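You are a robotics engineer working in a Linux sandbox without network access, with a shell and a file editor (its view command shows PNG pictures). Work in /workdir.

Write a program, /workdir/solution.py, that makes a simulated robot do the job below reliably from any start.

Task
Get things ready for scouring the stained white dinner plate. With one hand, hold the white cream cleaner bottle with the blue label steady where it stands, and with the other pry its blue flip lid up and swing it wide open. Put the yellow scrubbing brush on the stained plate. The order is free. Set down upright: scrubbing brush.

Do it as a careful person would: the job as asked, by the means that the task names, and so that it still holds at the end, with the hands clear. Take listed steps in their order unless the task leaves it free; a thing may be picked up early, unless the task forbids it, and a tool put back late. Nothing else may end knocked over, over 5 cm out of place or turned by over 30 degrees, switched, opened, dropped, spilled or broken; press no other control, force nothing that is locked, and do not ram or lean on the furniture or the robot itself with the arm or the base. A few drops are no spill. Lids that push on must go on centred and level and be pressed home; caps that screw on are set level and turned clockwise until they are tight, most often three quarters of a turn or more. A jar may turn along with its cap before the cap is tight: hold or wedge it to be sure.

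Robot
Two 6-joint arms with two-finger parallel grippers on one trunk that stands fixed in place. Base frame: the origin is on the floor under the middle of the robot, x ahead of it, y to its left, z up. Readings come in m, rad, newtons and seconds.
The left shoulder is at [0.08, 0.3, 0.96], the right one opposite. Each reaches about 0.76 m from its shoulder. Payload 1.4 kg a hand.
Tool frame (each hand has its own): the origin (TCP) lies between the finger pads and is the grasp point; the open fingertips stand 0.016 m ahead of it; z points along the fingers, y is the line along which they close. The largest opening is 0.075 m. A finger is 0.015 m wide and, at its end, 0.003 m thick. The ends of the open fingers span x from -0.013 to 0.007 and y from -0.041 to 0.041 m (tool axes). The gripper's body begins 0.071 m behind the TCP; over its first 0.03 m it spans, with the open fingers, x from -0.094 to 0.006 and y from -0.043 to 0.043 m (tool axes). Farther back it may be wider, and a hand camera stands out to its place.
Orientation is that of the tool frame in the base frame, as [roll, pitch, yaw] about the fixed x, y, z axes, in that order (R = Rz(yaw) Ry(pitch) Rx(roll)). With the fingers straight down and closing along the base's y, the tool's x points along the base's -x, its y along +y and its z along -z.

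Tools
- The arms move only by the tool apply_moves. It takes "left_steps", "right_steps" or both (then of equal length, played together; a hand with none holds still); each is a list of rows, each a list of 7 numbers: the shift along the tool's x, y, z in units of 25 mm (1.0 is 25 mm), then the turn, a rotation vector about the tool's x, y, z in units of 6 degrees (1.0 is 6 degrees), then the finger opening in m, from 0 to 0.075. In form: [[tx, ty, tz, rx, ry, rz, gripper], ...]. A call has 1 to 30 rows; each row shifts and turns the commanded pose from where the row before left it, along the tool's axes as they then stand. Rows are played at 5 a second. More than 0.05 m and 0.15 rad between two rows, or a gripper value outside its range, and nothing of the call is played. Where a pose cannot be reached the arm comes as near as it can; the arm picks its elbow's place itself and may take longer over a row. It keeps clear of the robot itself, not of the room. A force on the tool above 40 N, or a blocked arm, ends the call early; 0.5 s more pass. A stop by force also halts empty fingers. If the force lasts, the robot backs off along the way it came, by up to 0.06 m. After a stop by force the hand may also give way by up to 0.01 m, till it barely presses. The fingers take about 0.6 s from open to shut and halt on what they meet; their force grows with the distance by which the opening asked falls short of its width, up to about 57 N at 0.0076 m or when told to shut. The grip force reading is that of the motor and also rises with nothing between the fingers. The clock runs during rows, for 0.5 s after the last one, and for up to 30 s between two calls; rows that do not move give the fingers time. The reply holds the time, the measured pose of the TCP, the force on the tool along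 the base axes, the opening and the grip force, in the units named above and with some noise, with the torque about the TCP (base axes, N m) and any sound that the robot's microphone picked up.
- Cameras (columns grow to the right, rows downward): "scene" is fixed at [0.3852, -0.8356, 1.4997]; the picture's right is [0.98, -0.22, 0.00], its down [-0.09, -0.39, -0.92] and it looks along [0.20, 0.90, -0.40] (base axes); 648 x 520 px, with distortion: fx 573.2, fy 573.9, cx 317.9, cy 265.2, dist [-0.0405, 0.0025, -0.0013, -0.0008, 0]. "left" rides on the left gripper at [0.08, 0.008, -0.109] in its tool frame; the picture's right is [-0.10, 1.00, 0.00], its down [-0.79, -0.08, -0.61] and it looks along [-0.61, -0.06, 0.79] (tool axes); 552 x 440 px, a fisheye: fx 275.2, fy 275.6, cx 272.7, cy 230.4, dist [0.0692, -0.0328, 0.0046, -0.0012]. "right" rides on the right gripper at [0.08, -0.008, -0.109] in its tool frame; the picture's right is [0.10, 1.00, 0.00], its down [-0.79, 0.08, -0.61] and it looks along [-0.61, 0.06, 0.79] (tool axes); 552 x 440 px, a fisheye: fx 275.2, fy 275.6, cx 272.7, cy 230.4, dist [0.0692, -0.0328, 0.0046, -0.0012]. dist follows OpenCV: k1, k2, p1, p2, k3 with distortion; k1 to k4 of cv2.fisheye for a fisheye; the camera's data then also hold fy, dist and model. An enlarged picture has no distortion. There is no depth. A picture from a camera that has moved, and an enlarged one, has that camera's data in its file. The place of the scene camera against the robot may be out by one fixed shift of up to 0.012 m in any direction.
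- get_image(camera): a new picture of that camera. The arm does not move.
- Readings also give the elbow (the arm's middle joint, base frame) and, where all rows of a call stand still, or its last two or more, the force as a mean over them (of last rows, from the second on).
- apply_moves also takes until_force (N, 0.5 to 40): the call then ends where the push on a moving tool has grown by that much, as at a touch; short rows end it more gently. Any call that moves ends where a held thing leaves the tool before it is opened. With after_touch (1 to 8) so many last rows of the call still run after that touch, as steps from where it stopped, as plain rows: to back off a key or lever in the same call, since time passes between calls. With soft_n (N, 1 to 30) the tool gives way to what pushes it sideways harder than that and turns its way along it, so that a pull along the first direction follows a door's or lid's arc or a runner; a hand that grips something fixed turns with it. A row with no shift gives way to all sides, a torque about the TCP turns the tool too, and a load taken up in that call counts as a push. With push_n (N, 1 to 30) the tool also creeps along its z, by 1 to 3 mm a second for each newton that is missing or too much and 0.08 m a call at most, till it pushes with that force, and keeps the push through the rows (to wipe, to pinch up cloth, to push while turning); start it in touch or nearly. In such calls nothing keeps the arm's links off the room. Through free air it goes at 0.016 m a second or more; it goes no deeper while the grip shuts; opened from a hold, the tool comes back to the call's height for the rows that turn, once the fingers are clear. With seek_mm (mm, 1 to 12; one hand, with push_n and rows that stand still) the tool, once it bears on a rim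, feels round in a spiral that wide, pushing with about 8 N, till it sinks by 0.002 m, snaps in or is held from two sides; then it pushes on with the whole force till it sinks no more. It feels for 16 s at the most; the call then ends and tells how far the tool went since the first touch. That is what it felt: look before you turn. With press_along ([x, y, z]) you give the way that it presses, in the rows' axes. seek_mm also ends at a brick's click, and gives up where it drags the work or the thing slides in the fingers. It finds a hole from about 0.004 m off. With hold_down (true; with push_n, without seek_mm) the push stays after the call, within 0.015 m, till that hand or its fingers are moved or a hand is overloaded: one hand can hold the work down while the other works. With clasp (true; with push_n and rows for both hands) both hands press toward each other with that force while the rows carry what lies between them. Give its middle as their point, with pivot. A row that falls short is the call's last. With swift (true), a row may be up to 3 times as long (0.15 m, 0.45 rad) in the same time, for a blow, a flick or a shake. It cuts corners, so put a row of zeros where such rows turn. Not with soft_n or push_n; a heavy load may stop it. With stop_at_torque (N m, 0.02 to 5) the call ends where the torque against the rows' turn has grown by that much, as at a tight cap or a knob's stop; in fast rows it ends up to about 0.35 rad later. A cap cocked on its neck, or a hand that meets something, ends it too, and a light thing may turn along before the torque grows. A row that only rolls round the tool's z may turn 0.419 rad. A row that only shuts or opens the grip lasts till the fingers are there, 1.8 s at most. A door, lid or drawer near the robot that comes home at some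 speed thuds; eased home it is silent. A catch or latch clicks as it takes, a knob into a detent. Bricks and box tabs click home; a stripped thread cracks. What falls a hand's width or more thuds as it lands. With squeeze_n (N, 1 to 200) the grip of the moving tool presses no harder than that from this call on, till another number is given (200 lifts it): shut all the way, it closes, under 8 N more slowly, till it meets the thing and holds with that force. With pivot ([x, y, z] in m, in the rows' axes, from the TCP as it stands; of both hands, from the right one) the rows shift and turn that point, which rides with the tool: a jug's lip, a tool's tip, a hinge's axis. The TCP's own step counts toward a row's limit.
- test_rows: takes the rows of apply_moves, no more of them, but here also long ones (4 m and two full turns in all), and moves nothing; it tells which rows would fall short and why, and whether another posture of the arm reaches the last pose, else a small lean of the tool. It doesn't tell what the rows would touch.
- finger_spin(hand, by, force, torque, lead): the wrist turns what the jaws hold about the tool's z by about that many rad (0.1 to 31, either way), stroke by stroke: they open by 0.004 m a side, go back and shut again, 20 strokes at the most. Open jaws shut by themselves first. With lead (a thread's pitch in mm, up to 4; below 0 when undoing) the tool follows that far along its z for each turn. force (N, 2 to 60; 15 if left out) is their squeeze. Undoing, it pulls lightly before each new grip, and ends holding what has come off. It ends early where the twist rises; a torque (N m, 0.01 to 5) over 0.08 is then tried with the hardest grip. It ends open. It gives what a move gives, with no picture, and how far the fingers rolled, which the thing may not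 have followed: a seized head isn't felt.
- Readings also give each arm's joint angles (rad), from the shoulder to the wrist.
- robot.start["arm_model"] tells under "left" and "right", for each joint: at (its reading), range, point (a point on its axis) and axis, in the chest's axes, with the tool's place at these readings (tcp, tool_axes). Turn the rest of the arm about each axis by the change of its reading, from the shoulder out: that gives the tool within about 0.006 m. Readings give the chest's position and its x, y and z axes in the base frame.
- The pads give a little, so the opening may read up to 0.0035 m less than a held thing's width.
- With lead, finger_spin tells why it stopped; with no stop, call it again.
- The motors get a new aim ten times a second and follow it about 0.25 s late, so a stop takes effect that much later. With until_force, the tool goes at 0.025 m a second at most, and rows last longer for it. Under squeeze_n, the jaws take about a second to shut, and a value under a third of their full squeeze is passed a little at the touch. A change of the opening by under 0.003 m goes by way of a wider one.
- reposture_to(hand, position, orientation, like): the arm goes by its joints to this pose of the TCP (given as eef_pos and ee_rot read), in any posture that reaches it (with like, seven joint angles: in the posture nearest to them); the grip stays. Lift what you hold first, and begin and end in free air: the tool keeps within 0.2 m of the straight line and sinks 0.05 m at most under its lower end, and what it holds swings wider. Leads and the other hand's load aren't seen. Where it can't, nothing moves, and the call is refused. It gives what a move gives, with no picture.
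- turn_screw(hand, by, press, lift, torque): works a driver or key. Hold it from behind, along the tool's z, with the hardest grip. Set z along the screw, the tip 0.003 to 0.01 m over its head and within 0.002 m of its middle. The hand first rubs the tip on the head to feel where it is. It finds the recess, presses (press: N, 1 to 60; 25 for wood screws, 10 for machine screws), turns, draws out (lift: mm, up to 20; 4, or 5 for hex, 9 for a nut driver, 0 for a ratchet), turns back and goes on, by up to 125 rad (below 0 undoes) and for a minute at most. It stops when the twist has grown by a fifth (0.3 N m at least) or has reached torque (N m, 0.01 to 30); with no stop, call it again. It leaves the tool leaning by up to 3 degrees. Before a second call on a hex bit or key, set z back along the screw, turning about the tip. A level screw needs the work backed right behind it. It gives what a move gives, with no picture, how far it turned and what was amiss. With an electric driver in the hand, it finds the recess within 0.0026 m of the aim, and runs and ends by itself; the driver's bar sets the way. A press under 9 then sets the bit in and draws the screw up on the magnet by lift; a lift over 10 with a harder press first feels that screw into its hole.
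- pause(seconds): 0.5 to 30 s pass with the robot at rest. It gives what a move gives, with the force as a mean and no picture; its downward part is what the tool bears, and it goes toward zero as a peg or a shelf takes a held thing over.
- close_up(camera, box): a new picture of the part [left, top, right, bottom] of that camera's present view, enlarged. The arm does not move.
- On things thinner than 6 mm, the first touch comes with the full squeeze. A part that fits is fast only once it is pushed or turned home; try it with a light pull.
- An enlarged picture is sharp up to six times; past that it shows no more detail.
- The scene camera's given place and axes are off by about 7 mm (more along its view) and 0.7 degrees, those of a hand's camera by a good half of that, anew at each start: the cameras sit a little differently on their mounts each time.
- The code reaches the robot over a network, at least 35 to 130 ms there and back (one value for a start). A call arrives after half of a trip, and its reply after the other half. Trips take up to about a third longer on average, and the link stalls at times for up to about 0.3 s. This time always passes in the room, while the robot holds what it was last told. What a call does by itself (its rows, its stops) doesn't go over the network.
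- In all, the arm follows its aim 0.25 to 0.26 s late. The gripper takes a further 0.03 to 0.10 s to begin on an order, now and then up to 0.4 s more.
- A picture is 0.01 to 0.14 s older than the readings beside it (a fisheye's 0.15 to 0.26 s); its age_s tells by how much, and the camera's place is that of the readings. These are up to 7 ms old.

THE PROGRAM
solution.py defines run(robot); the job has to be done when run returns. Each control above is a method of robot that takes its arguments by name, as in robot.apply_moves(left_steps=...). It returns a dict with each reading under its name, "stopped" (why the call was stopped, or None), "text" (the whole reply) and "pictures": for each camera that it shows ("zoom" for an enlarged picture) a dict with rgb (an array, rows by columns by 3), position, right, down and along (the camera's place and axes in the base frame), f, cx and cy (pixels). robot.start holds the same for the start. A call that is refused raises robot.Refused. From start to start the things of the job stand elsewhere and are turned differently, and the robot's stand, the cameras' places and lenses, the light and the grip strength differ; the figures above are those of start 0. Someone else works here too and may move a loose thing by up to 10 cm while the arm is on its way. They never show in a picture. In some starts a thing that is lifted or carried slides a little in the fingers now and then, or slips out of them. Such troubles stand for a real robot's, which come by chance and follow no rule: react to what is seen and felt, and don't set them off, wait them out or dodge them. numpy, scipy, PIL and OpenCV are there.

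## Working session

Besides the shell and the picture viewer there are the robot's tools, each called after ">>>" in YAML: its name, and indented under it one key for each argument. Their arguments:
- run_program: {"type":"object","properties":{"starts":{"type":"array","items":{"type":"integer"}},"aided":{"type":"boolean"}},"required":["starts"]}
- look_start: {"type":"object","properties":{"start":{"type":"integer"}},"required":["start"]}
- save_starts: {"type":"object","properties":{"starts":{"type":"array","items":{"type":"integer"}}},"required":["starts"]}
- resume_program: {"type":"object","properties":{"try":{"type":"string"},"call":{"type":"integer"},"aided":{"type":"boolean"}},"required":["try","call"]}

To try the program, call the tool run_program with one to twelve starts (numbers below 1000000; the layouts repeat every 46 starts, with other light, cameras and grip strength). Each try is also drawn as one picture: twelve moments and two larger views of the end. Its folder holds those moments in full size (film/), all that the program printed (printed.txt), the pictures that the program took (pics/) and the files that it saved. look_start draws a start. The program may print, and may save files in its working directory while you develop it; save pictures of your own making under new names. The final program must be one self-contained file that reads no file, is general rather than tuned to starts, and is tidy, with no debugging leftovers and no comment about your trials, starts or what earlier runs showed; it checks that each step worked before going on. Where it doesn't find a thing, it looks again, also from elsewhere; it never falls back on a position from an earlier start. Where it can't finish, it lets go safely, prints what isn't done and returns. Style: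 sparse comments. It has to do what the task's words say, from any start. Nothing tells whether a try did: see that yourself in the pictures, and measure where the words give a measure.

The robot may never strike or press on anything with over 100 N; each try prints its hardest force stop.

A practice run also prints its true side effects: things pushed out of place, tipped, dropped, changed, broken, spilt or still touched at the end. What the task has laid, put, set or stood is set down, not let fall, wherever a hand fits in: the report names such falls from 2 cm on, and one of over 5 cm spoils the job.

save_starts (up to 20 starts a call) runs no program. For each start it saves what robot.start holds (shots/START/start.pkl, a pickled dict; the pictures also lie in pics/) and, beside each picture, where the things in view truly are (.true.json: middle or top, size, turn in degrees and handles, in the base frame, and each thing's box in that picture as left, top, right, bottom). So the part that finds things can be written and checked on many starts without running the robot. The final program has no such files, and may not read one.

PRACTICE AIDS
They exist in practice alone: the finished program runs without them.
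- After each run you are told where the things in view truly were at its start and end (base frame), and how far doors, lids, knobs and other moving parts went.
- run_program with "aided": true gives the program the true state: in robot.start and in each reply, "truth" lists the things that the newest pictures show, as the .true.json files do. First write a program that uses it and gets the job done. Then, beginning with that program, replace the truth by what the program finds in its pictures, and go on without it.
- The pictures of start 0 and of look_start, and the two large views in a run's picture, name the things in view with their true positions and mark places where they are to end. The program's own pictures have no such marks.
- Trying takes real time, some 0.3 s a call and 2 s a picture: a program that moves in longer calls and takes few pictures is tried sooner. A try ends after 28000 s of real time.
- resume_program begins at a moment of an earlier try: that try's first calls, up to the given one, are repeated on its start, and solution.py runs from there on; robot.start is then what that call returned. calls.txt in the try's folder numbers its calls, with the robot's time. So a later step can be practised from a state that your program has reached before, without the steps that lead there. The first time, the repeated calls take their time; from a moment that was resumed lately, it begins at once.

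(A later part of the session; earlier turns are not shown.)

>>> run_program:
  starts: [1313,1267,1221,1340,1294,1315,1277,1280,1285,1295,1282,1275]
  aided: true

```text
start 1313: the program ran to its end; ended at 581 s after 417 calls; force stops 0; side effects: none; picture: runs/071_start1313/film.png
truly, at the start (base frame, m): cream cleaner middle [0.621, 0.212, 1.003], turned 84.0 degrees; cream cleaner flip lid middle [0.621, 0.212, 1.11], turned to -0.0 degrees (shut 0.0, open 150.0); scrubbing brush middle [0.623, -0.103, 0.942], turned 89.0 degrees; dinner plate middle [0.82, -0.159, 0.912], turned -90.0 degrees; dishwasher start button middle [0.445, -0.26, 0.771], slid to -0.0 (shut 0.0, open 0.002); dishwasher power button middle [0.445, 0.08, 0.771], slid to -0.0 (shut 0.0, open 0.002); dishwasher program dial middle [0.436, 0.02, 0.777], turned to 0.0 degrees (shut 0.0, open 240.0)
truly, at the end (base frame, m): cream cleaner middle [0.62, 0.21, 1.003], turned 83.0 degrees; cream cleaner flip lid middle [0.581, 0.215, 1.114], turned to 150.0 degrees (shut 0.0, open 150.0); scrubbing brush middle [0.821, -0.168, 0.948], turned -4.0 degrees; dinner plate middle [0.82, -0.159, 0.912], turned -90.0 degrees; dishwasher start button middle [0.445, -0.26, 0.771], slid to -0.0 (shut 0.0, open 0.002)
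truly, parts that move: cream cleaner flip lid turns from 0 (shut) to 150 (open) degrees: -0 at the start, -0 to 150 on the way, 150 at the end; dishwasher start button slides from 0 (shut) to 2 (open) mm: -0 at the start, -0 to -0 on the way, -0 at the end; dishwasher power button slides from 0 (shut) to 2 (open) mm: -0 at the start, -0 to -0 on the way, -0 at the end; dishwasher program dial turns from 0 (shut) to 240 (open) degrees: 0 at the start, 0 to 0 on the way, 0 at the end; middle cupboard drawer slides from 0 (shut) to 473 (open) mm: 0 at the start, 0 to 0 on the way, 0 at the end; pull nozzle slides from 0 (shut) to 4 (open) mm: -0 at the start, -0 to -0 on the way, -0 at the end; plug ring turns from 0 (shut) to 100 (open) degrees: -0 at the start, -0 to -0 on the way, -0 at the end
the right hand was stopped: stopped in row 1 (right hand): the held thing left the tool; the commanded pose is now the measured one
the right hand was stopped: stopped in row 1 (right hand): the held thing left the tool; the commanded pose is now the measured one
the right hand was stopped: stopped in row 1 (right hand): the held thing left the tool; the commanded pose is now the measured one

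start 1267: the program ran to its end; ended at 349 s after 224 calls; force stops 0; side effects: none; picture: runs/071_start1267/film.png
truly, at the start (base frame, m): cream cleaner middle [0.621, 0.212, 1.003], turned 84.0 degrees; cream cleaner flip lid middle [0.621, 0.212, 1.11], turned to -0.0 degrees (shut 0.0, open 150.0); scrubbing brush middle [0.623, -0.103, 0.942], turned 89.0 degrees; dinner plate middle [0.82, -0.159, 0.912], turned -90.0 degrees; dishwasher start button middle [0.445, -0.26, 0.771], slid to -0.0 (shut 0.0, open 0.002); dishwasher power button middle [0.445, 0.08, 0.771], slid to -0.0 (shut 0.0, open 0.002); dishwasher program dial middle [0.436, 0.02, 0.777], turned to 0.0 degrees (shut 0.0, open 240.0)
truly, at the end (base frame, m): cream cleaner middle [0.62, 0.209, 1.003], turned 81.0 degrees; cream cleaner flip lid middle [0.582, 0.215, 1.116], turned to 142.3 degrees (shut 0.0, open 150.0); scrubbing brush middle [0.815, -0.16, 0.948], turned 26.0 degrees; dinner plate middle [0.82, -0.159, 0.912], turned -90.0 degrees; dishwasher start button middle [0.445, -0.26, 0.771], slid to -0.0 (shut 0.0, open 0.002)
truly, parts that move: cream cleaner flip lid turns from 0 (shut) to 150 (open) degrees: -0 at the start, -0 to 142.3 on the way, 142.3 at the end; dishwasher start button slides from 0 (shut) to 2 (open) mm: -0 at the start, -0 to -0 on the way, -0 at the end; dishwasher power button slides from 0 (shut) to 2 (open) mm: -0 at the start, -0 to -0 on the way, -0 at the end; dishwasher program dial turns from 0 (shut) to 240 (open) degrees: 0 at the start, 0 to 0 on the way, 0 at the end; middle cupboard drawer slides from 0 (shut) to 473 (open) mm: 0 at the start, 0 to 0 on the way, 0 at the end; pull nozzle slides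 from 0 (shut) to 4 (open) mm: -0 at the start, -0 to -0 on the way, -0 at the end

start 1221: the program ran to its end; ended at 304 s after 205 calls; force stops 0; side effects: none; picture: runs/071_start1221/film.png
truly, at the start (base frame, m): cream cleaner middle [0.621, 0.212, 1.003], turned 84.0 degrees; cream cleaner flip lid middle [0.621, 0.212, 1.11], turned to -0.0 degrees (shut 0.0, open 150.0); scrubbing brush middle [0.623, -0.103, 0.942], turned 89.0 degrees; dinner plate middle [0.82, -0.159, 0.912], turned -90.0 degrees; dishwasher start button middle [0.445, -0.26, 0.771], slid to -0.0 (shut 0.0, open 0.002); dishwasher power button middle [0.445, 0.08, 0.771], slid to -0.0 (shut 0.0, open 0.002); dishwasher program dial middle [0.436, 0.02, 0.777], turned to 0.0 degrees (shut 0.0, open 240.0)
truly, at the end (base frame, m): cream cleaner middle [0.623, 0.215, 1.003], turned 74.0 degrees; cream cleaner flip lid middle [0.585, 0.225, 1.114], turned to 150.0 degrees (shut 0.0, open 150.0); scrubbing brush middle [0.817, -0.157, 0.948], turned 28.0 degrees; dinner plate middle [0.82, -0.159, 0.912], turned -90.0 degrees; dishwasher start button middle [0.445, -0.26, 0.771], slid to -0.0 (shut 0.0, open 0.002)
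truly, parts that move: cream cleaner flip lid turns from 0 (shut) to 150 (open) degrees: -0 at the start, -0 to 150 on the way, 150 at the end; dishwasher start button slides from 0 (shut) to 2 (open) mm: -0 at the start, -0 to -0 on the way, -0 at the end; dishwasher power button slides from 0 (shut) to 2 (open) mm: -0 at the start, -0 to -0 on the way, -0 at the end; dishwasher program dial turns from 0 (shut) to 240 (open) degrees: 0 at the start, 0 to 0 on the way, 0 at the end

start 1340: the program ran to its end; ended at 324 s after 222 calls; force stops 0; side effects: none; picture: runs/071_start1340/film.png
truly, at the start (base frame, m): cream cleaner middle [0.564, 0.151, 1.003], turned 169.0 degrees; cream cleaner flip lid middle [0.564, 0.151, 1.11], turned to -0.0 degrees (shut 0.0, open 150.0); scrubbing brush middle [0.467, 0.016, 0.942], turned -153.0 degrees; dinner plate middle [0.72, -0.085, 0.912], turned -90.0 degrees; dishwasher program dial middle [0.336, 0.32, 0.777], turned to 0.0 degrees (shut 0.0, open 240.0); dishwasher power button middle [0.345, 0.38, 0.771], slid to -0.0 (shut 0.0, open 0.002); dishwasher start button middle [0.345, 0.04, 0.771], slid to -0.0 (shut 0.0, open 0.002); teaspoon middle [0.6, -0.45, 0.907], turned -90.0 degrees; mug middle [0.6, -0.668, 0.947], turned -90.0 degrees
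truly, at the end (base frame, m): cream cleaner middle [0.564, 0.147, 1.003], turned 165.0 degrees; cream cleaner flip lid middle [0.554, 0.11, 1.115], turned to 146.9 degrees (shut 0.0, open 150.0); scrubbing brush middle [0.714, -0.084, 0.948], turned -164.0 degrees; dinner plate middle [0.72, -0.085, 0.912], turned -90.0 degrees; dishwasher program dial middle [0.336, 0.32, 0.777], turned to 0.0 degrees (shut 0.0, open 240.0); teaspoon middle [0.6, -0.45, 0.907], turned -90.0 degrees
truly, parts that move: cream cleaner flip lid turns from 0 (shut) to 150 (open) degrees: -0 at the start, -0 to 146.9 on the way, 146.9 at the end; dishwasher program dial turns from 0 (shut) to 240 (open) degrees: 0 at the start, 0 to 0 on the way, 0 at the end; dishwasher power button slides from 0 (shut) to 2 (open) mm: -0 at the start, -0 to -0 on the way, -0 at the end; dishwasher start button slides from 0 (shut) to 2 (open) mm: -0 at the start, -0 to -0 on the way, -0 at the end

start 1294: the program ran to its end; ended at 374 s after 243 calls; force stops 0; side effects: none; picture: runs/071_start1294/film.png
truly, at the start (base frame, m): cream cleaner middle [0.564, 0.151, 1.003], turned 169.0 degrees; cream cleaner flip lid middle [0.564, 0.151, 1.11], turned to -0.0 degrees (shut 0.0, open 150.0); scrubbing brush middle [0.467, 0.016, 0.942], turned -153.0 degrees; dinner plate middle [0.72, -0.085, 0.912], turned -90.0 degrees; dishwasher program dial middle [0.336, 0.32, 0.777], turned to 0.0 degrees (shut 0.0, open 240.0); dishwasher power button middle [0.345, 0.38, 0.771], slid to -0.0 (shut 0.0, open 0.002); dishwasher start button middle [0.345, 0.04, 0.771], slid to -0.0 (shut 0.0, open 0.002); teaspoon middle [0.6, -0.45, 0.907], turned -90.0 degrees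; mug middle [0.6, -0.668, 0.947], turned -90.0 degrees
truly, at the end (base frame, m): cream cleaner middle [0.565, 0.147, 1.003], turned 165.0 degrees; cream cleaner flip lid middle [0.554, 0.109, 1.114], turned to 150.0 degrees (shut 0.0, open 150.0); scrubbing brush middle [0.721, -0.082, 0.948], turned -164.0 degrees; dinner plate middle [0.72, -0.085, 0.912], turned -90.0 degrees; dishwasher program dial middle [0.336, 0.32, 0.777], turned to 0.0 degrees (shut 0.0, open 240.0); teaspoon middle [0.6, -0.45, 0.907], turned -90.0 degrees
truly, parts that move: cream cleaner flip lid turns from 0 (shut) to 150 (open) degrees: -0 at the start, -0 to 150 on the way, 150 at the end; dishwasher program dial turns from 0 (shut) to 240 (open) degrees: 0 at the start, 0 to 0 on the way, 0 at the end; dishwasher power button slides from 0 (shut) to 2 (open) mm: -0 at the start, -0 to -0 on the way, -0 at the end; dishwasher start button slides from 0 (shut) to 2 (open) mm: -0 at the start, -0 to -0 on the way, -0 at the end
the right hand was stopped: stopped in row 3 (right hand): the held thing left the tool; the commanded pose is now the measured one

start 1315: the program ran to its end; ended at 626 s after 409 calls; force stops 0; side effects: none; picture: runs/071_start1315/film.png
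truly, at the start (base frame, m): cream cleaner middle [0.632, 0.268, 1.003], turned -62.0 degrees; cream cleaner flip lid middle [0.632, 0.268, 1.11], turned to -0.0 degrees (shut 0.0, open 150.0); scrubbing brush middle [0.573, -0.041, 0.942], turned -93.0 degrees; dinner plate middle [0.803, -0.082, 0.912], turned 86.0 degrees; dishwasher power button middle [0.445, 0.23, 0.771], slid to -0.0 (shut 0.0, open 0.002); dishwasher program dial middle [0.436, 0.17, 0.777], turned to 0.0 degrees (shut 0.0, open 240.0); dishwasher start button middle [0.445, -0.11, 0.771], slid to -0.0 (shut 0.0, open 0.002); middle cupboard drawer middle [0.656, -0.436, 0.771], slid to 0.0 (shut 0.0, open 0.473)
truly, at the end (base frame, m): cream cleaner middle [0.627, 0.262, 1.003], turned -63.0 degrees; cream cleaner flip lid middle [0.66, 0.279, 1.118], turned to 134.5 degrees (shut 0.0, open 150.0); scrubbing brush middle [0.798, -0.083, 0.948], turned -163.0 degrees; dinner plate middle [0.801, -0.082, 0.912], turned 86.0 degrees; dishwasher power button middle [0.445, 0.23, 0.771], slid to -0.0 (shut 0.0, open 0.002); dishwasher program dial middle [0.436, 0.17, 0.777], turned to 0.0 degrees (shut 0.0, open 240.0)
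truly, parts that move: cream cleaner flip lid turns from 0 (shut) to 150 (open) degrees: -0 at the start, -0 to 134.5 on the way, 134.5 at the end; dishwasher power button slides from 0 (shut) to 2 (open) mm: -0 at the start, -0 to -0 on the way, -0 at the end; dishwasher program dial turns from 0 (shut) to 240 (open) degrees: 0 at the start, 0 to 0 on the way, 0 at the end; dishwasher start button slides from 0 (shut) to 2 (open) mm: -0 at the start, -0 to -0 on the way, -0 at the end; middle cupboard drawer slides from 0 (shut) to 473 (open) mm: 0 at the start, 0 to 0 on the way, 0 at the end; pull nozzle slides from 0 (shut) to 4 (open) mm: -0 at the start, -0 to -0 on the way, -0 at the end
the bottle is too far for the right hand

start 1277: the program ran to its end; ended at 444 s after 287 calls; force stops 0; side effects: none; picture: runs/071_start1277/film.png
truly, at the start (base frame, m): cream cleaner middle [0.616, -0.005, 1.003], turned -10.0 degrees; cream cleaner flip lid middle [0.616, -0.005, 1.11], turned to -0.0 degrees (shut 0.0, open 150.0); scrubbing brush middle [0.49, -0.231, 0.942], turned -72.0 degrees; dinner plate middle [0.77, -0.293, 0.912], turned -90.0 degrees; dishwasher power button middle [0.395, 0.18, 0.771], slid to -0.0 (shut 0.0, open 0.002); dishwasher start button middle [0.395, -0.16, 0.771], slid to -0.0 (shut 0.0, open 0.002); dishwasher program dial middle [0.386, 0.12, 0.777], turned to 0.0 degrees (shut 0.0, open 240.0); middle cupboard drawer middle [0.606, -0.486, 0.771], slid to 0.0 (shut 0.0, open 0.473)
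truly, at the end (base frame, m): cream cleaner middle [0.617, -0.005, 1.003], turned -5.0 degrees; cream cleaner flip lid middle [0.621, 0.034, 1.115], turned to 146.4 degrees (shut 0.0, open 150.0); scrubbing brush middle [0.767, -0.288, 0.948], turned 2.0 degrees; dinner plate middle [0.77, -0.293, 0.912], turned -90.0 degrees; dishwasher start button middle [0.395, -0.16, 0.771], slid to -0.0 (shut 0.0, open 0.002); dishwasher program dial middle [0.386, 0.12, 0.777], turned to 0.0 degrees (shut 0.0, open 240.0)
truly, parts that move: cream cleaner flip lid turns from 0 (shut) to 150 (open) degrees: -0 at the start, -0 to 146.4 on the way, 146.4 at the end; dishwasher power button slides from 0 (shut) to 2 (open) mm: -0 at the start, -0 to -0 on the way, -0 at the end; dishwasher start button slides from 0 (shut) to 2 (open) mm: -0 at the start, -0 to -0 on the way, -0 at the end; dishwasher program dial turns from 0 (shut) to 240 (open) degrees: 0 at the start, 0 to 0 on the way, 0 at the end; middle cupboard drawer slides from 0 (shut) to 473 (open) mm: 0 at the start, 0 to 0 on the way, 0 at the end

start 1280: the program ran to its end; ended at 339 s after 207 calls; force stops 0; side effects: none; picture: runs/071_start1280/film.png
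truly, at the start (base frame, m): cream cleaner middle [0.627, 0.216, 1.003], turned 0.0 degrees; cream cleaner flip lid middle [0.627, 0.216, 1.11], turned to -0.0 degrees (shut 0.0, open 150.0); scrubbing brush middle [0.476, 0.078, 0.942], turned -124.0 degrees; dinner plate middle [0.752, 0.024, 0.912], turned 169.0 degrees; dishwasher power button middle [0.445, 0.28, 0.771], slid to -0.0 (shut 0.0, open 0.002); dishwasher program dial middle [0.436, 0.22, 0.777], turned to 0.0 degrees (shut 0.0, open 240.0); dishwasher start button middle [0.445, -0.06, 0.771], slid to -0.0 (shut 0.0, open 0.002); middle cupboard drawer middle [0.656, -0.386, 0.771], slid to 0.0 (shut 0.0, open 0.473)
truly, at the end (base frame, m): cream cleaner middle [0.622, 0.199, 1.003], turned 4.0 degrees; cream cleaner flip lid middle [0.62, 0.237, 1.116], turned to 142.6 degrees (shut 0.0, open 150.0); scrubbing brush middle [0.749, 0.027, 0.948], turned -179.0 degrees; dinner plate middle [0.752, 0.024, 0.912], turned 169.0 degrees; dishwasher program dial middle [0.436, 0.22, 0.777], turned to 0.0 degrees (shut 0.0, open 240.0)
truly, parts that move: cream cleaner flip lid turns from 0 (shut) to 150 (open) degrees: -0 at the start, -0 to 142.6 on the way, 142.6 at the end; dishwasher power button slides from 0 (shut) to 2 (open) mm: -0 at the start, -0 to -0 on the way, -0 at the end; dishwasher program dial turns from 0 (shut) to 240 (open) degrees: 0 at the start, 0 to 0 on the way, 0 at the end; dishwasher start button slides from 0 (shut) to 2 (open) mm: -0 at the start, -0 to -0 on the way, -0 at the end; middle cupboard drawer slides from 0 (shut) to 473 (open) mm: 0 at the start, 0 to 0 on the way, 0 at the end; pull nozzle slides from 0 (shut) to 4 (open) mm: -0 at the start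, -0 to -0 on the way, -0 at the end

start 1285: the program ran to its end; ended at 357 s after 239 calls; force stops 0; side effects: none; picture: runs/071_start1285/film.png
truly, at the start (base frame, m): cream cleaner middle [0.589, 0.181, 1.003], turned 14.0 degrees; cream cleaner flip lid middle [0.589, 0.181, 1.11], turned to -0.0 degrees (shut 0.0, open 150.0); scrubbing brush middle [0.499, -0.225, 0.942], turned 55.0 degrees; dinner plate middle [0.783, -0.22, 0.912], turned -90.0 degrees; dishwasher power button middle [0.445, 0.18, 0.771], slid to -0.0 (shut 0.0, open 0.002); dishwasher start button middle [0.445, -0.16, 0.771], slid to -0.0 (shut 0.0, open 0.002); dishwasher program dial middle [0.436, 0.12, 0.777], turned to 0.0 degrees (shut 0.0, open 240.0); middle cupboard drawer middle [0.656, -0.486, 0.771], slid to 0.0 (shut 0.0, open 0.473)
truly, at the end (base frame, m): cream cleaner middle [0.587, 0.182, 1.003], turned 14.0 degrees; cream cleaner flip lid middle [0.578, 0.22, 1.114], turned to 150.0 degrees (shut 0.0, open 150.0); scrubbing brush middle [0.781, -0.223, 0.948], turned 5.0 degrees; dinner plate middle [0.783, -0.22, 0.912], turned -90.0 degrees; dishwasher start button middle [0.445, -0.16, 0.771], slid to -0.0 (shut 0.0, open 0.002)
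truly, parts that move: cream cleaner flip lid turns from 0 (shut) to 150 (open) degrees: -0 at the start, -0 to 150 on the way, 150 at the end; dishwasher power button slides from 0 (shut) to 2 (open) mm: -0 at the start, -0 to -0 on the way, -0 at the end; dishwasher start button slides from 0 (shut) to 2 (open) mm: -0 at the start, -0 to -0 on the way, -0 at the end; dishwasher program dial turns from 0 (shut) to 240 (open) degrees: 0 at the start, 0 to 0 on the way, 0 at the end; middle cupboard drawer slides from 0 (shut) to 473 (open) mm: 0 at the start, 0 to 0 on the way, 0 at the end; pull nozzle slides from 0 (shut) to 4 (open) mm: -0 at the start, -0 to -0 on the way, -0 at the end
the brush has been moved
the right hand was stopped: stopped in row 2 (right hand): the held thing left the tool; the commanded pose is now the measured one

start 1295: the program ran to its end; ended at 630 s after 406 calls; force stops 0; side effects: none; picture: runs/071_start1295/film.png
truly, at the start (base frame, m): cream cleaner middle [0.62, 0.137, 1.003], turned -43.0 degrees; cream cleaner flip lid middle [0.62, 0.137, 1.11], turned to -0.0 degrees (shut 0.0, open 150.0); scrubbing brush middle [0.565, -0.057, 0.942], turned -62.0 degrees; dinner plate middle [0.805, -0.113, 0.912], turned -2.0 degrees; dishwasher power button middle [0.445, 0.23, 0.771], slid to -0.0 (shut 0.0, open 0.002); dishwasher program dial middle [0.436, 0.17, 0.777], turned to 0.0 degrees (shut 0.0, open 240.0); dishwasher start button middle [0.445, -0.11, 0.771], slid to -0.0 (shut 0.0, open 0.002); middle cupboard drawer middle [0.656, -0.436, 0.771], slid to 0.0 (shut 0.0, open 0.473)
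truly, at the end (base frame, m): cream cleaner middle [0.618, 0.139, 1.003], turned -45.0 degrees; cream cleaner flip lid middle [0.646, 0.166, 1.114], turned to 148.2 degrees (shut 0.0, open 150.0); scrubbing brush middle [0.803, -0.115, 0.948], turned 2.0 degrees; dinner plate middle [0.805, -0.113, 0.912], turned -2.0 degrees; dishwasher program dial middle [0.436, 0.17, 0.777], turned to 0.0 degrees (shut 0.0, open 240.0)
truly, parts that move: cream cleaner flip lid turns from 0 (shut) to 150 (open) degrees: -0 at the start, -0 to 148.2 on the way, 148.2 at the end; dishwasher power button slides from 0 (shut) to 2 (open) mm: -0 at the start, -0 to -0 on the way, -0 at the end; dishwasher program dial turns from 0 (shut) to 240 (open) degrees: 0 at the start, 0 to 0 on the way, 0 at the end; dishwasher start button slides from 0 (shut) to 2 (open) mm: -0 at the start, -0 to -0 on the way, -0 at the end; middle cupboard drawer slides from 0 (shut) to 473 (open) mm: 0 at the start, 0 to 0 on the way, 0 at the end
the brush has been moved

start 1282: the program ran to its end; ended at 344 s after 221 calls; force stops 0; side effects: none; picture: runs/071_start1282/film.png
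truly, at the start (base frame, m): cream cleaner middle [0.533, 0.294, 1.003], turned -53.0 degrees; cream cleaner flip lid middle [0.533, 0.294, 1.11], turned to -0.0 degrees (shut 0.0, open 150.0); scrubbing brush middle [0.532, 0.098, 0.942], turned -137.0 degrees; dinner plate middle [0.718, -0.17, 0.912], turned -179.0 degrees; dishwasher power button middle [0.395, 0.18, 0.771], slid to -0.0 (shut 0.0, open 0.002); dishwasher start button middle [0.395, -0.16, 0.771], slid to -0.0 (shut 0.0, open 0.002); dishwasher program dial middle [0.386, 0.12, 0.777], turned to 0.0 degrees (shut 0.0, open 240.0); middle cupboard drawer middle [0.606, -0.486, 0.771], slid to 0.0 (shut 0.0, open 0.473)
truly, at the end (base frame, m): cream cleaner middle [0.517, 0.287, 1.003], turned -53.0 degrees; cream cleaner flip lid middle [0.549, 0.31, 1.114], turned to 148.6 degrees (shut 0.0, open 150.0); scrubbing brush middle [0.716, -0.177, 0.948], turned -171.0 degrees; dinner plate middle [0.718, -0.17, 0.912], turned -179.0 degrees; dishwasher start button middle [0.395, -0.16, 0.771], slid to -0.0 (shut 0.0, open 0.002); dishwasher program dial middle [0.386, 0.12, 0.777], turned to 0.0 degrees (shut 0.0, open 240.0)
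truly, parts that move: cream cleaner flip lid turns from 0 (shut) to 150 (open) degrees: -0 at the start, -0 to 148.6 on the way, 148.6 at the end; dishwasher power button slides from 0 (shut) to 2 (open) mm: -0 at the start, -0 to -0 on the way, -0 at the end; dishwasher start button slides from 0 (shut) to 2 (open) mm: -0 at the start, -0 to -0 on the way, -0 at the end; dishwasher program dial turns from 0 (shut) to 240 (open) degrees: 0 at the start, 0 to 0 on the way, 0 at the end; middle cupboard drawer slides from 0 (shut) to 473 (open) mm: 0 at the start, 0 to 0 on the way, 0 at the end

start 1275: the program ran to its end; ended at 288 s after 191 calls; force stops 0; side effects: none; picture: runs/071_start1275/film.png
truly, at the start (base frame, m): cream cleaner middle [0.526, 0.284, 1.003], turned -25.0 degrees; cream cleaner flip lid middle [0.526, 0.284, 1.11], turned to -0.0 degrees (shut 0.0, open 150.0); scrubbing brush middle [0.506, -0.146, 0.942], turned 130.0 degrees; dinner plate middle [0.752, -0.087, 0.912], turned 87.0 degrees; dishwasher power button middle [0.395, 0.28, 0.771], slid to -0.0 (shut 0.0, open 0.002); dishwasher program dial middle [0.386, 0.22, 0.777], turned to 0.0 degrees (shut 0.0, open 240.0); dishwasher start button middle [0.395, -0.06, 0.771], slid to -0.0 (shut 0.0, open 0.002); middle cupboard drawer middle [0.606, -0.386, 0.771], slid to 0.0 (shut 0.0, open 0.473); teaspoon middle [0.65, -0.55, 0.907], turned -90.0 degrees
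truly, at the end (base frame, m): cream cleaner middle [0.525, 0.283, 1.003], turned -26.0 degrees; cream cleaner flip lid middle [0.542, 0.318, 1.115], turned to 145.7 degrees (shut 0.0, open 150.0); scrubbing brush middle [0.75, -0.089, 0.948], turned -177.0 degrees; dinner plate middle [0.752, -0.087, 0.912], turned 87.0 degrees; dishwasher program dial middle [0.386, 0.22, 0.777], turned to 0.0 degrees (shut 0.0, open 240.0)
truly, parts that move: cream cleaner flip lid turns from 0 (shut) to 150 (open) degrees: -0 at the start, -0 to 145.7 on the way, 145.7 at the end; dishwasher power button slides from 0 (shut) to 2 (open) mm: -0 at the start, -0 to -0 on the way, -0 at the end; dishwasher program dial turns from 0 (shut) to 240 (open) degrees: 0 at the start, 0 to 0 on the way, 0 at the end; dishwasher start button slides from 0 (shut) to 2 (open) mm: -0 at the start, -0 to -0 on the way, -0 at the end; middle cupboard drawer slides from 0 (shut) to 473 (open) mm: 0 at the start, 0 to 0 on the way, 0 at the end; pull nozzle slides from 0 (shut) to 4 (open) mm: -0 at the start, -0 to -0 on the way, -0 at the end
```

```bash
cd /workdir; python dev/sum.py 071 | cut -c1-1100; grep TOUCH runs/071*/dbg.txt | cut -c9-150
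```

```text
1221(25) |brush 5.6 -1 h-12 t16 r-36 w60 J25 |hold 13.5 -1 h-21 t4 r0 z-89 J45 0/0 J39 40/38 37/38 37/37 J40 56/58 55/58 J40 77/82 76/82 77/82 J40 109/115 114/115 116/115 J40 139/139 140/139 141/139 J40 151/150 S149/150
1267(25) |brush 5.6 -1 h-12 t16 r-36 w60 J25 |hold 19.7 -1 h-36 t-26 r0 z-34 J47 0/0 J39 24/24 23/24 J40 44/45 42/45 J40 65/65 61/65 60/65 J40 77/83 76/83 77/83 J40 100/106 104/106 106/106 J40 129/130 130/130 J40 143/142 S142/142
1275(33) |brush 4.0 -1 h-167 t27 r24 w60 J26 |hold 18.2 -1 h96 t-26 r0 z-34 19Boq0.41 J46 23Caq0.43 0/0 J39 36/35 35/35 31/35 J40 69/72 67/72 68/72 J36 93/94 92/94 J36 116/113 116/114 117/114 J36 138/132 137/132 130/132 132/132 136/132 J38 148/146 S147/146
1277(35) |brush 4.4 1 h0 t25 r0 w60 J25 |brush 0.9 -1 h0 t25 r0 w60 J25 |hold 10.2 -1 h7 t12 r0 z-110 J46 0/0 J39 18/25 22/25 25/25 J40 38/38 36/35 J40 53/61 59/61 60/61 J39 89/94 90/94 91/95 J40 123/126 125/136 129/136 J40 148/146 S148/146
1280(38) |brush 6.9 -1 h-170 t13 r36 w60 J25 |hold 21.1 -1 h48 t-26 r0 z-34 J50 0/0 J39 19/17^13.0 22/17^13.0 21/17^13.0 J40 53/50^13.0 51/50^13.0 45/50^13.0 46/50^13.0 J40 86/85^13.0 85/85^13.0 J38 105/103^13.0 103/103^13.0 J38 124/122^13.0 123/122^13.0 122/122^13.0 129/122^13.0 J39 137/131^13.0 138/131^13.0 J40 149/142^13.0 S145/143
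1282(40) |brush 1.1 -1 h180 t30 r0 w60 J25 |hold 16.3 -1 h108 t-26 r0 z-34 J58 0/0 J39 12/0^14.0 10/0^14.0 0/0^14.0 J39 31/32^14.0 30/32^14.0 J40 50/52^14.0 49/52^14.0 48/52^14.0 J38 70/74^14.0 72/74^14.0 J37 100/98^14.0 J35 125/118^14.0 122/118^14.0 121/118^14.0 J37 141/134^14.0 137/134^14.0 J39 143/144^14.0 146/144^14.0 J40 149/148^14.0 S148/149
1285(43) |brush 1.4 -1 h0 t25 r0 w60 * the brush has been moved |brush 2.6 -1 h180 t20 r0 w60 J26 !c50   row 2 (right hand): SLIP;  [] |brush 1.4 -1 h0 t25 r0 w60 J25 |hold 5.9 -1 h0 t12 r0 z-107 J45 0/0 J39 33/34 34/34 33/34 J40 76/76 74/76 73/76 J39 114/115 115/115 114/115 113/115 J40 136/138 J40 152/150 S150/150
1294(6) |brush 1.1 -1 h180 t25 r0 w60 J25 !c34   row 3 (right hand): SLIP;  [] |brush 1.1 -1 h180 t25 r0 w60 J25 |hold 6.8 1 h173 t4 r0 z-89 J46 0/0 J39 22/22 21/22 J40 55/52 54/51 41/51 39/51 J40 78/78 J40 104/103 103/103 102/103 J40 135/140 140/140 142/140 J40 154/150 S151/150
1295(7) |brush 7.8 1 h0 t30 r0 w60 * the brush has been moved |brush 9.0 1 h6 t24 r12 w60 J26 |brush 4.4 -1 h8 t18 r24 w60 J26 |hold 19.1 -1 h108 t-26 r0 z-34 J50 0/0 J39 11/9 14/9 19/9 16/9 14/9 13/9 J40 17/19 19/18 J40 29/30 28/30 20/30 18/30 J0 5/0 J38 14/13 15/13 14/13 J40 25/24 26/24 25/24 J40 47/48 46/48 J38 68/72 70/72 J36 90/93 92/93 93/93 J35 116/113 114/113 J36 136/130 132/130 131/130 J38 143/144 144/144 140/144 142/144 142/145 141/145 142/145 J38 146/148 S147/148
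1313(25) |brush 6.7 -1 h-12 t16 r-36 w60 J24 !c44   row 1 (right hand): SLIP;  [] |brush 12.5 -1 h-24 t29 r-36 w60 J23 !c81   row 1 (right hand): SLIP;  [] |brush 11.2 -1 h-22 t40 r-24 w60 J25 |brush 5.5 -1 h7 t15 r24 w60 J26 !c178   row 1 (right hand): SLIP;  [] |brush 5.5 -1 h7 t15 r24 w60 J26 |hold 18.0 -1 h-36 t-26 r0 z-34 J46 0/0 J39 25/24 23/24 22/24 23/23 J40 47/46 44/46 J40 67/68 64/68 J40 88/90 86/90 J40 112/113 113/113 114/113 J40 123/126 126/126 127/126 J40 138/139 139/140 J40 151/150 S148/150
1315(27) |brush 6.1 -1 h173 t15 r-24 w60 J26 |centre 1.9 -1 h180 t16 r0 w60 J26 |centre 2.2 -1 h180 t16 r0 w60 J26 |hold 30.0 |hold 30.0 |hold 30.0 |hold 21.9 -1 h108 t-26 r0 z-34 |hold 14.9 -1 h120 t-26 r0 z-34 J45 |hold 18.2 -1 h108 t-26 r0 z-34 * the bottle is too far for the right hand |hold 13.6 -1 h132 t-26 r0 z-34 J45 |hold 14.3 -1 h120 t-26 r0 z-34 J47 0/0 J39 23/23 J40 45/46 45/45 J40 67/67 66/67 J38 86/88 J37 103/102 104/103 J38 126/118 122/118 J38 143/134 S134/134 J45 S134/134
1340(6) |brush 1.6 -1 h180 t25 r0 w60 J25 |hold 8.6 1 h173 t4 r0 z-89 J46 0/0 J39 25/22 24/22 21/22 J40 53/51 52/51 47/51 48/51 J40 77/74 76/74 J40 103/98 101/98 99/98 98/98 J40 134/133 136/133 137/133 J40 155/147 S153/147
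_start1267/dbg.txt:  settle right 3 [4.3 3.5 1.1] [-0.  -0.1  0.2] stretch [ 2.  1. 30.] F [-3.5, -1.8, -4.2] TOUCH
_start1280/dbg.txt:  settle right 3 [ 7.  -5.7  0.9] [ 0.2  0.6 -0. ] stretch [ 1.  1. 33.] F [4.6, 2.6, -2.7] TOUCH
_start1313/dbg.txt:  settle right 2 [ 0.5 -1.6 -0.3] [ 0.1 -0.3 -0. ] stretch [ 3.  0. 25.] F [-5.0, -1.7, -3.2] TOUCH
_start1313/dbg.txt:  settle right 1 [ 0.5  0.6 -0.3] [-0.2 -0.2  0.2] stretch [ 3. -0. 24.] F [10.1, 1.5, 0.2] TOUCH
```

```bash
cd /workdir; awk '/plan hold/{p=1} p' runs/071_start1315/dbg.txt | grep -E "settle|jaws|Cap|^c|Bottle.*0.04|slide|hold" | tail -48 | cut -c1-150
```

```text
  c275 jaws right (0, 40) 0.0467 [-5.3 -0.1  1.1] [ 0.1 -1.  -0.6]
  hold right spare 6.0 seen-known [25.  8. -0.] open 0.0467 [-3.6  1.5  0.2] [-0.1 -0.8 -0.5]
  settle left 1 [ 0.2 -0.4  0.9] [-0.  -0.1 -0. ] stretch [-0. -0.  1.] F [0.8, 0.7, 0.3] 
  settle left 1 [ 0.6  0.  -0.8] [0.1 0.2 0. ] stretch [ 1. -0.  1.] F [-1.7, 0.2, -0.3] 
  settle left 1 [-0.7 -0.1 -1.1] [-0.1 -0.1 -0.1] stretch [ 1. -1. -0.] F [-2.6, 0.7, -1.7] 
fit74 c289 Cap q0.84 [591 230 1113|1.1 -0.3 294.3|0] true [591 231 1106|0.0 0.0 -65.0|-0] H 
  settle left 1 [-0.3 -0.7  0.3] [ 0.3 -0.   0.2] stretch [ 1.  0. -0.] F [-0.8, 0.7, -0.5] 
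fit75 c292 Cap q0.83 [591 231 1112|1.2 -0.2 294.4|-0] true [591 231 1106|0.0 0.0 -66.0|-0] H 
  settle left 1 [-0.   0.9  0.7] [-0.   0.  -0.2] stretch [ 0. -1. -0.] F [1.0, -0.1, -1.1] 
fit76 c295 Cap q0.81 [590 231 1112|1.2 -0.7 294.7|-0] true [591 231 1106|0.0 0.0 -66.0|-0] H 
  settle left 2 [ 1.  -0.8 -0.2] [0.2 0.2 0.1] stretch [-0. -0.  3.] F [0.2, -0.4, -0.6] 
fit77 c300 Cap q0.83 [590 230 1113|1.7 -0.0 294.6|-0] true [591 231 1106|0.0 0.0 -66.0|-0] H 
  c301 jaws left (0, 200) 0.039 [-0.1 -0.2  0. ] [-0.1 -0.1  0. ]
fit78 c304 Cap q0.85 [589 231 1111|0.2 -2.7 296.3|23] true [590 231 1106|1.0 0.0 -65.0|23] H 
  settle left 3 [-0.6 -0.1 -0.4] [0.3 0.1 0. ] stretch [ 0. -0.  2.] F [0.8, 0.0, -0.9] 
fit79 c311 Cap q0.82 [588 231 1112|1.1 -2.9 295.5|23] true [590 231 1106|1.0 0.0 -65.0|23] H 
  c312 jaws left (0, 10) 0.04 [ 0.3 -1.  -0.3] [-0.  -0.1 -0.2]
fit80 c315 Cap q0.87 [589 232 1111|0.3 -2.4 295.6|45] true [590 231 1106|1.0 0.0 -65.0|46] H 
  settle left 3 [-0.7 -0.6 -0.5] [-0.   0.1 -0.1] stretch [-1.  0.  5.] F [1.2, -1.0, 0.4] 
fit81 c322 Cap q0.74 [589 232 1112|0.9 -4.0 294.5|45] true [590 231 1106|0.0 0.0 -65.0|45] H 
  c323 jaws left (0, 10) 0.0403 [-0.2 -0.3 -0. ] [0.1 0.  0. ]
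fit82 c326 Cap q0.82 [590 232 1111|-0.1 -2.5 292.4|67] true [590 231 1106|0.0 0.0 -65.0|67] H 
  settle left 1 [-1.2  0.3  0.1] [ 0.1 -0.1  0. ] stretch [-1.  0.  4.] F [1.0, -0.1, -0.4] 
fit83 c329 Cap q0.83 [589 232 1113|0.0 -1.6 292.8|66] true [590 231 1106|0.0 0.0 -66.0|67] H 
  c330 jaws left (0, 10) 0.0377 [-0.1 -0.5  0.1] [ 0.2 -0.1  0.1]
fit84 c333 Cap q0.89 [590 231 1111|-0.9 -1.8 292.6|86] true [590 231 1106|1.0 0.0 -65.0|88] H 
  settle left 2 [ 0.2 -1.1 -0.2] [ 0.3  0.2 -0.1] stretch [-1.  1.  6.] F [-1.8, -0.4, -2.6] 
fit85 c338 Cap q0.79 [589 231 1113|-0.3 -1.5 293.3|86] true [590 231 1106|0.0 0.0 -66.0|88] H 
  c339 jaws left (0, 10) 0.0372 [-0.3  0.5 -0.1] [-0.1 -0.1  0. ]
fit86 c342 Cap q0.87 [589 231 1111|-0.5 -1.7 292.1|103] true [590 231 1106|0.0 0.0 -66.0|102] H 
  settle left 1 [-1.   0.4 -0.5] [ 0.1 -0.1 -0. ] stretch [-1.  1.  5.] F [2.8, 0.1, -0.6] 
fit87 c345 Cap q0.77 [589 230 1113|1.0 -1.3 292.3|104] true [590 231 1106|0.0 0.0 -66.0|103] H 
  c346 jaws left (0, 10) 0.0375 [-1.1 -0.8  0.3] [ 0.  -0.3  0.2]
fit88 c349 Cap q0.84 [587 232 1111|0.6 -2.9 291.2|126] true [590 231 1106|0.0 0.0 -66.0|118] H 
  settle left 1 [-1.1 -0.4 -0.7] [-0.1 -0.   0.2] stretch [-1.  1.  4.] F [0.4, -0.2, 0.7] 
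fit89 c352 Cap q0.76 [587 232 1112|1.9 -2.3 292.4|122] true [590 231 1106|0.0 0.0 -66.0|118] H 
  c353 jaws left (0, 10) 0.0385 [-0.5 -0.5  0.3] [ 0.1 -0.1 -0.1]
fit90 c356 Cap q0.78 [587 232 1111|1.4 -4.3 292.0|143] true [590 231 1106|0.0 0.0 -66.0|134] H 
fit93 c368 Bottle q0.76 [582 224 1103|-0.2 -0.7 293.3|143] true [590 231 1106|0.0 0.0 -67.0|134] S 0.04
fit94 c369 Cap q0.97 [580 227 1104|-0.1 -0.5 294.0|134] true [590 231 1106|0.0 0.0 -67.0|134] S 
  settle left 3 [-0.6  1.4  0.3] [-0.1 -0.2  0.3] stretch [-1.  2.  2.] F [0.7, 0.2, 0.8] 
  settle left 2 [ 0.6 -0.   0.8] [ 0.1  0.1 -0.3] stretch [-0.  3.  6.] F [-0.7, -0.4, -1.1] 
  settle left 2 [-1.9  0.1  0.1] [-0.3 -0.2  0.2] stretch [-1.  3. -1.] F [-3.4, -2.7, -1.5] 
  c394 jaws left (0, 40) 0.0452 [-0.2  0.5 -0.3] [-0.1 -0.   0. ]
  hold left spare 83.8 seen-known [4. 4. 7.] open 0.0452 [-2.1  0.6 -0.1] [-0.4 -0.2  0.3]
  slide [-1.6 -3.6  2.3] [ 1.8 -0.7 -0.9]
fit108 c406 Bottle q0.81 [620 255 1103|-0.4 -0.7 297.1|134] true [627 262 1106|0.0 0.0 -63.0|134] S 0.04
fit109 c407 Cap q0.96 [617 258 1104|-0.4 -0.4 297.1|134] true [627 262 1106|0.0 0.0 -63.0|134] S 
```

```bash
cd /workdir; for s in 1282 1280; do echo == $s; awk '/plan hold/{p=1} p' runs/071_start$s/dbg.txt | grep -E "settle|jaws|Cap|^c|Bottle.*H|hold" | head -30 | cut -c1-150; done
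```

```text
== 1282
plan hold 16.3 -1 h108 t-26 r0 z-34
fit16 c77 Bottle q0.70 [538 297 1107|-1.1 1.8 308.5|-0] true [533 294 1106|0.0 0.0 -53.0|-0] H 0.05
  settle right 3 [-0.5 -1.   1.4] [-0.2 -0.1 -0.1] stretch [-1.  0. -1.] F [1.7, 1.1, -1.0] 
fit17 c84 Bottle q0.66 [539 294 1109|-0.6 1.5 308.1|-0] true [533 294 1106|0.0 0.0 -53.0|-0] H 0.015
  settle right 3 [-1.2  0.5  0.6] [ 0.1 -0.   0.1] stretch [ 2.  0. -2.] F [-2.0, -2.0, 0.5] 
fit18 c91 Bottle q0.49 [540 293 1110|-0.4 1.4 308.0|-0] true [533 294 1106|0.0 0.0 -53.0|-0] H 0.015
  settle right 3 [ 5.4 -1.1 -2.8] [-0.1  0.4  0.1] stretch [-0.  0.  7.] F [-2.2, -3.6, -0.5] 
  c98 jaws right (0, 40) 0.0582 [-1.5 -0.1  1.2] [ 0.1 -0.1 -0. ]
  hold right spare 13.6 seen-known [11.  2.  5.] open 0.0582 [ 3.9 -1.2 -1.5] [-0.   0.3  0. ]
fit19 c103 Bottle q0.80 [540 292 1099|1.1 -0.1 305.5|-0] true [533 294 1106|0.0 0.0 -53.0|-0] H 0.05
  settle left 1 [ 0.5 -0.2 -0.4] [ 0.   0.3 -0.1] stretch [1. 0. 0.] F [-0.5, -0.3, 1.0] 
fit20 c106 Bottle q0.79 [539 292 1100|0.6 -0.9 303.9|-0] true [533 294 1106|0.0 0.0 -53.0|-0] H 0.015
  settle left 1 [ 1.9 -0.1  0.4] [-0.1  0.1 -0.1] stretch [1. 0. 2.] F [-2.0, -0.6, -2.2] 
fit21 c109 Bottle q0.79 [540 294 1102|-0.0 -0.6 304.4|0] true [533 294 1106|0.0 0.0 -53.0|-0] H 0.015
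  settle left 1 [-1.2  0.7 -0.7] [ 0.1 -0.2  0.1] stretch [ 1. -1.  1.] F [-1.6, -0.2, -1.1] 
fit22 c112 Cap q0.87 [536 294 1101|1.6 1.4 305.0|0] true [533 294 1106|0.0 0.0 -54.0|-0] H 
  settle left 1 [0.1 0.3 1.5] [-0.1  0.1  0. ] stretch [-0. -1.  2.] F [-0.6, 0.8, -0.1] 
fit23 c115 Cap q0.84 [535 294 1101|1.5 3.8 305.2|0] true [533 294 1106|0.0 0.0 -54.0|-0] H 
  settle left 3 [-0.5 -0.2  0.4] [ 0.   0.  -0.2] stretch [ 1. -1.  3.] F [-3.0, 0.7, -2.8] 
fit24 c122 Cap q0.87 [535 294 1101|2.0 2.6 305.4|0] true [533 294 1106|0.0 0.0 -54.0|-0] H 
  c123 jaws left (0, 200) 0.0392 [-0.1 -0.2 -0.1] [ 0.1  0.  -0. ]
fit25 c126 Cap q0.65 [539 301 1098|-2.4 2.0 305.8|12] true [519 286 1106|14.0 0.0 -52.0|-0] H 
fit26 c126 Cap q0.65 [539 301 1098|-2.5 2.1 305.8|12] true [519 286 1106|14.0 0.0 -52.0|-0] H 
  settle left 1 [-0.3 -0.2  1.2] [ 0.1 -0.   0.1] stretch [-1. -0.  3.] F [1.9, 1.0, 0.4] 
fit27 c129 Cap q0.67 [541 303 1096|-2.2 3.3 306.0|10] true [519 287 1106|14.0 0.0 -52.0|-0] H 
fit28 c129 Cap q0.70 [542 304 1101|-6.1 4.6 305.2|0] true [519 287 1106|14.0 0.0 -52.0|-0] H 
  settle left 3 [1.  0.7 1.5] [-0.   0.2  0. ] stretch [-0. -0. -0.] F [-0.3, -0.2, -0.2] 
fit29 c136 Cap q0.90 [541 304 1100|-7.8 9.8 306.1|0] true [518 287 1106|14.0 0.0 -53.0|-0] H 
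  settle left 1 [ 0.1 -0.8 -0.7] [-0.1  0.2 -0. ] stretch [ 0.  0. -0.] F [-2.0, 0.1, -0.5] 
fit30 c139 Cap q0.91 [541 303 1100|-8.0 10.8 306.4|0] true [518 287 1106|14.0 0.0 -53.0|-0] H 
== 1280
plan hold 21.1 -1 h48 t-26 r0 z-34
fit16 c73 Bottle q0.79 [630 218 1110|0.4 1.7 0.4|-0] true [627 216 1106|0.0 0.0 0.0|-0] H 0.05
  settle right 3 [ 3.1 -0.1 -0.7] [-0.1  0.2  0. ] stretch [-2. -1.  8.] F [1.4, 1.2, -1.2] 
fit17 c80 Bottle q0.84 [632 214 1111|0.5 1.7 1.0|-0] true [627 216 1106|0.0 0.0 0.0|-0] H 0.015
  settle right 3 [-1.6  0.2 -0.1] [-0.  -0.3 -0.1] stretch [-1.  2. -3.] F [1.4, 1.3, 0.0] 
fit18 c87 Bottle q0.56 [632 215 1112|0.6 1.8 0.7|-0] true [627 216 1106|0.0 0.0 0.0|-0] H 0.015
  settle right 2 [-0.   1.3  0.8] [ 0.  -0.   0.1] stretch [-1.  0. -1.] F [2.2, 1.1, 0.7] 
  c92 jaws right (0, 40) 0.0498 [ 0.2 -0.4 -0.1] [ 0.1 -0.  -0.3]
  hold right spare 6.3 seen-known [-1.  3.  7.] open 0.0498 [0.2 0.9 0.6] [ 0.1 -0.  -0.1]
fit19 c97 Bottle q0.82 [618 215 1112|-4.6 1.1 3.4|0] true [626 215 1106|1.0 0.0 0.0|-0] H 0.05
  settle left 2 [-0.6  0.   0.2] [ 0.  0. -0.] stretch [-1. -1.  2.] F [2.8, 1.4, 1.4] 
fit20 c102 Bottle q0.74 [618 215 1111|-4.5 0.9 2.9|0] true [626 215 1106|1.0 0.0 0.0|-0] H 0.015
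  settle left 2 [1.1 0.7 0.5] [-0.   0.2 -0. ] stretch [1. 0. 1.] F [-0.5, -0.3, -0.3] 
fit21 c107 Bottle q0.70 [618 213 1110|-2.2 2.2 1.5|0] true [626 215 1106|1.0 0.0 0.0|-0] H 0.015
  settle left 1 [-1.5  0.1 -0.1] [ 0.  -0.2 -0.1] stretch [1. 0. 0.] F [1.1, 0.6, 0.6] 
fit22 c110 Cap q0.90 [618 218 1108|-3.1 2.9 0.2|-0] true [626 215 1106|1.0 0.0 0.0|-0] H 
  settle left 1 [-1.4  0.3 -1. ] [-0.1 -0.3  0.5] stretch [ 1. -0. -1.] F [-5.8, -0.6, -2.7] 
fit23 c113 Cap q0.86 [618 219 1108|-3.2 3.2 1.2|-0] true [626 215 1106|1.0 0.0 0.0|-0] H 
  settle left 3 [-0.5 -0.7  0.1] [-0.1  0.3  0. ] stretch [-1.  0.  5.] F [0.6, -0.1, -0.9] 
fit24 c120 Cap q0.85 [617 220 1108|-2.0 3.4 1.4|-0] true [626 215 1106|1.0 0.0 1.0|-0] H 
  settle left 2 [ 0.8 -0.6 -0.6] [-0.1  0.1 -0.4] stretch [ 1. -1.  0.] F [-2.9, 0.4, -0.5] 
fit25 c125 Cap q0.85 [617 219 1107|-1.2 3.8 1.3|-0] true [626 215 1106|1.0 0.0 1.0|-0] H 
  c126 jaws left (0, 200) 0.0392 [-0.1  1.9 -0.1] [-0.3  0.1  0.3]
fit26 c129 Cap q0.83 [620 225 1103|-10.3 8.0 1.3|19] true [624 199 1108|13.0 0.0 2.0|17] H 
  settle left 1 [-1.8 -0.6  0.4] [ 0.2 -0.1  0.1] stretch [ 1.  0. -2.] F [-2.3, -0.7, -0.3] 
fit27 c132 Cap q0.67 [619 227 1105|-12.3 8.1 3.4|22] true [624 199 1106|13.0 0.0 2.0|17] H 
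fit28 c132 Cap q0.68 [620 226 1107|-11.4 8.8 1.3|21] true [624 199 1106|13.0 0.0 2.0|17] H 
  c133 jaws left (0, 10) 0.04 [0.7 1.4 0.3] [-0.4  0.   0. ]
fit29 c136 Cap q0.84 [621 228 1106|-12.7 6.1 3.6|53] true [624 199 1106|13.0 0.0 5.0|50] H 
  settle left 1 [-0.1  0.5  0.4] [-0.3  0.  -0.1] stretch [ 0.  0. -2.] F [-4.2, -1.1, -2.6] 
```

```bash
cd /workdir && ls && ls dev | head -80 && wc -l src/*.py && cat dev/build.sh
```

```text
dev
pics
runs
shots
solution.py
src
src_v1
src_v2
src_v3
src_v4
src_v5
src_v6
src_v7a
src_v7b
start0
a.png
a.txt
b.txt
base.py
botfit.py
brushfit.py
build.sh
capdim.py
data.py
e50.py
e51.py
ed.py
exp.py
fallen.pkl
far_hook.py
final_v5.py
final_v6.py
finger_hook.py
fits.sh
hook.py
kin.py
last.sh
lay.py
lay_hook.py
lean_hook.py
lidlog.py
m.png
m2.png
m3.png
m63.png
m64.png
mont.py
reach.py
refit.py
roll_hook.py
sheet0.png
sheet1.png
sheet2.png
sheet3.png
sheet4.png
sheet5.png
sheet6.png
sheet7.png
showlog.py
sum.py
summ.py
t1.py
t10.py
t11.py
t12.py
t13.py
t14.py
t15.py
t16.py
t17.py
t18.py
t19.py
t2.py
t20.py
t21.py
t22.py
t23.py
t24.py
t25.py
t26.py
t26b.py
t27.py
t28.py
t29.py
t3.py
t30.py
t31.py
t32.py
t33.py
t34.py
t35.pkl
t35.py
t36.py
t37.py
t38.py
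  452 src/1_vision.py
  309 src/2_plan.py
  498 src/3_robot.py
 1259 total
cd /workdir; cat src/[0-9]*.py > solution.py
if [ "$1" != final ]; then cat dev/hook.py >> solution.py; echo "_VERBOSE=${1:-0}" >> solution.py; [ -n "$2" ] && cat $2 >> solution.py; fi; python -c "import ast;ast.parse(open('solution.py').read())"
```

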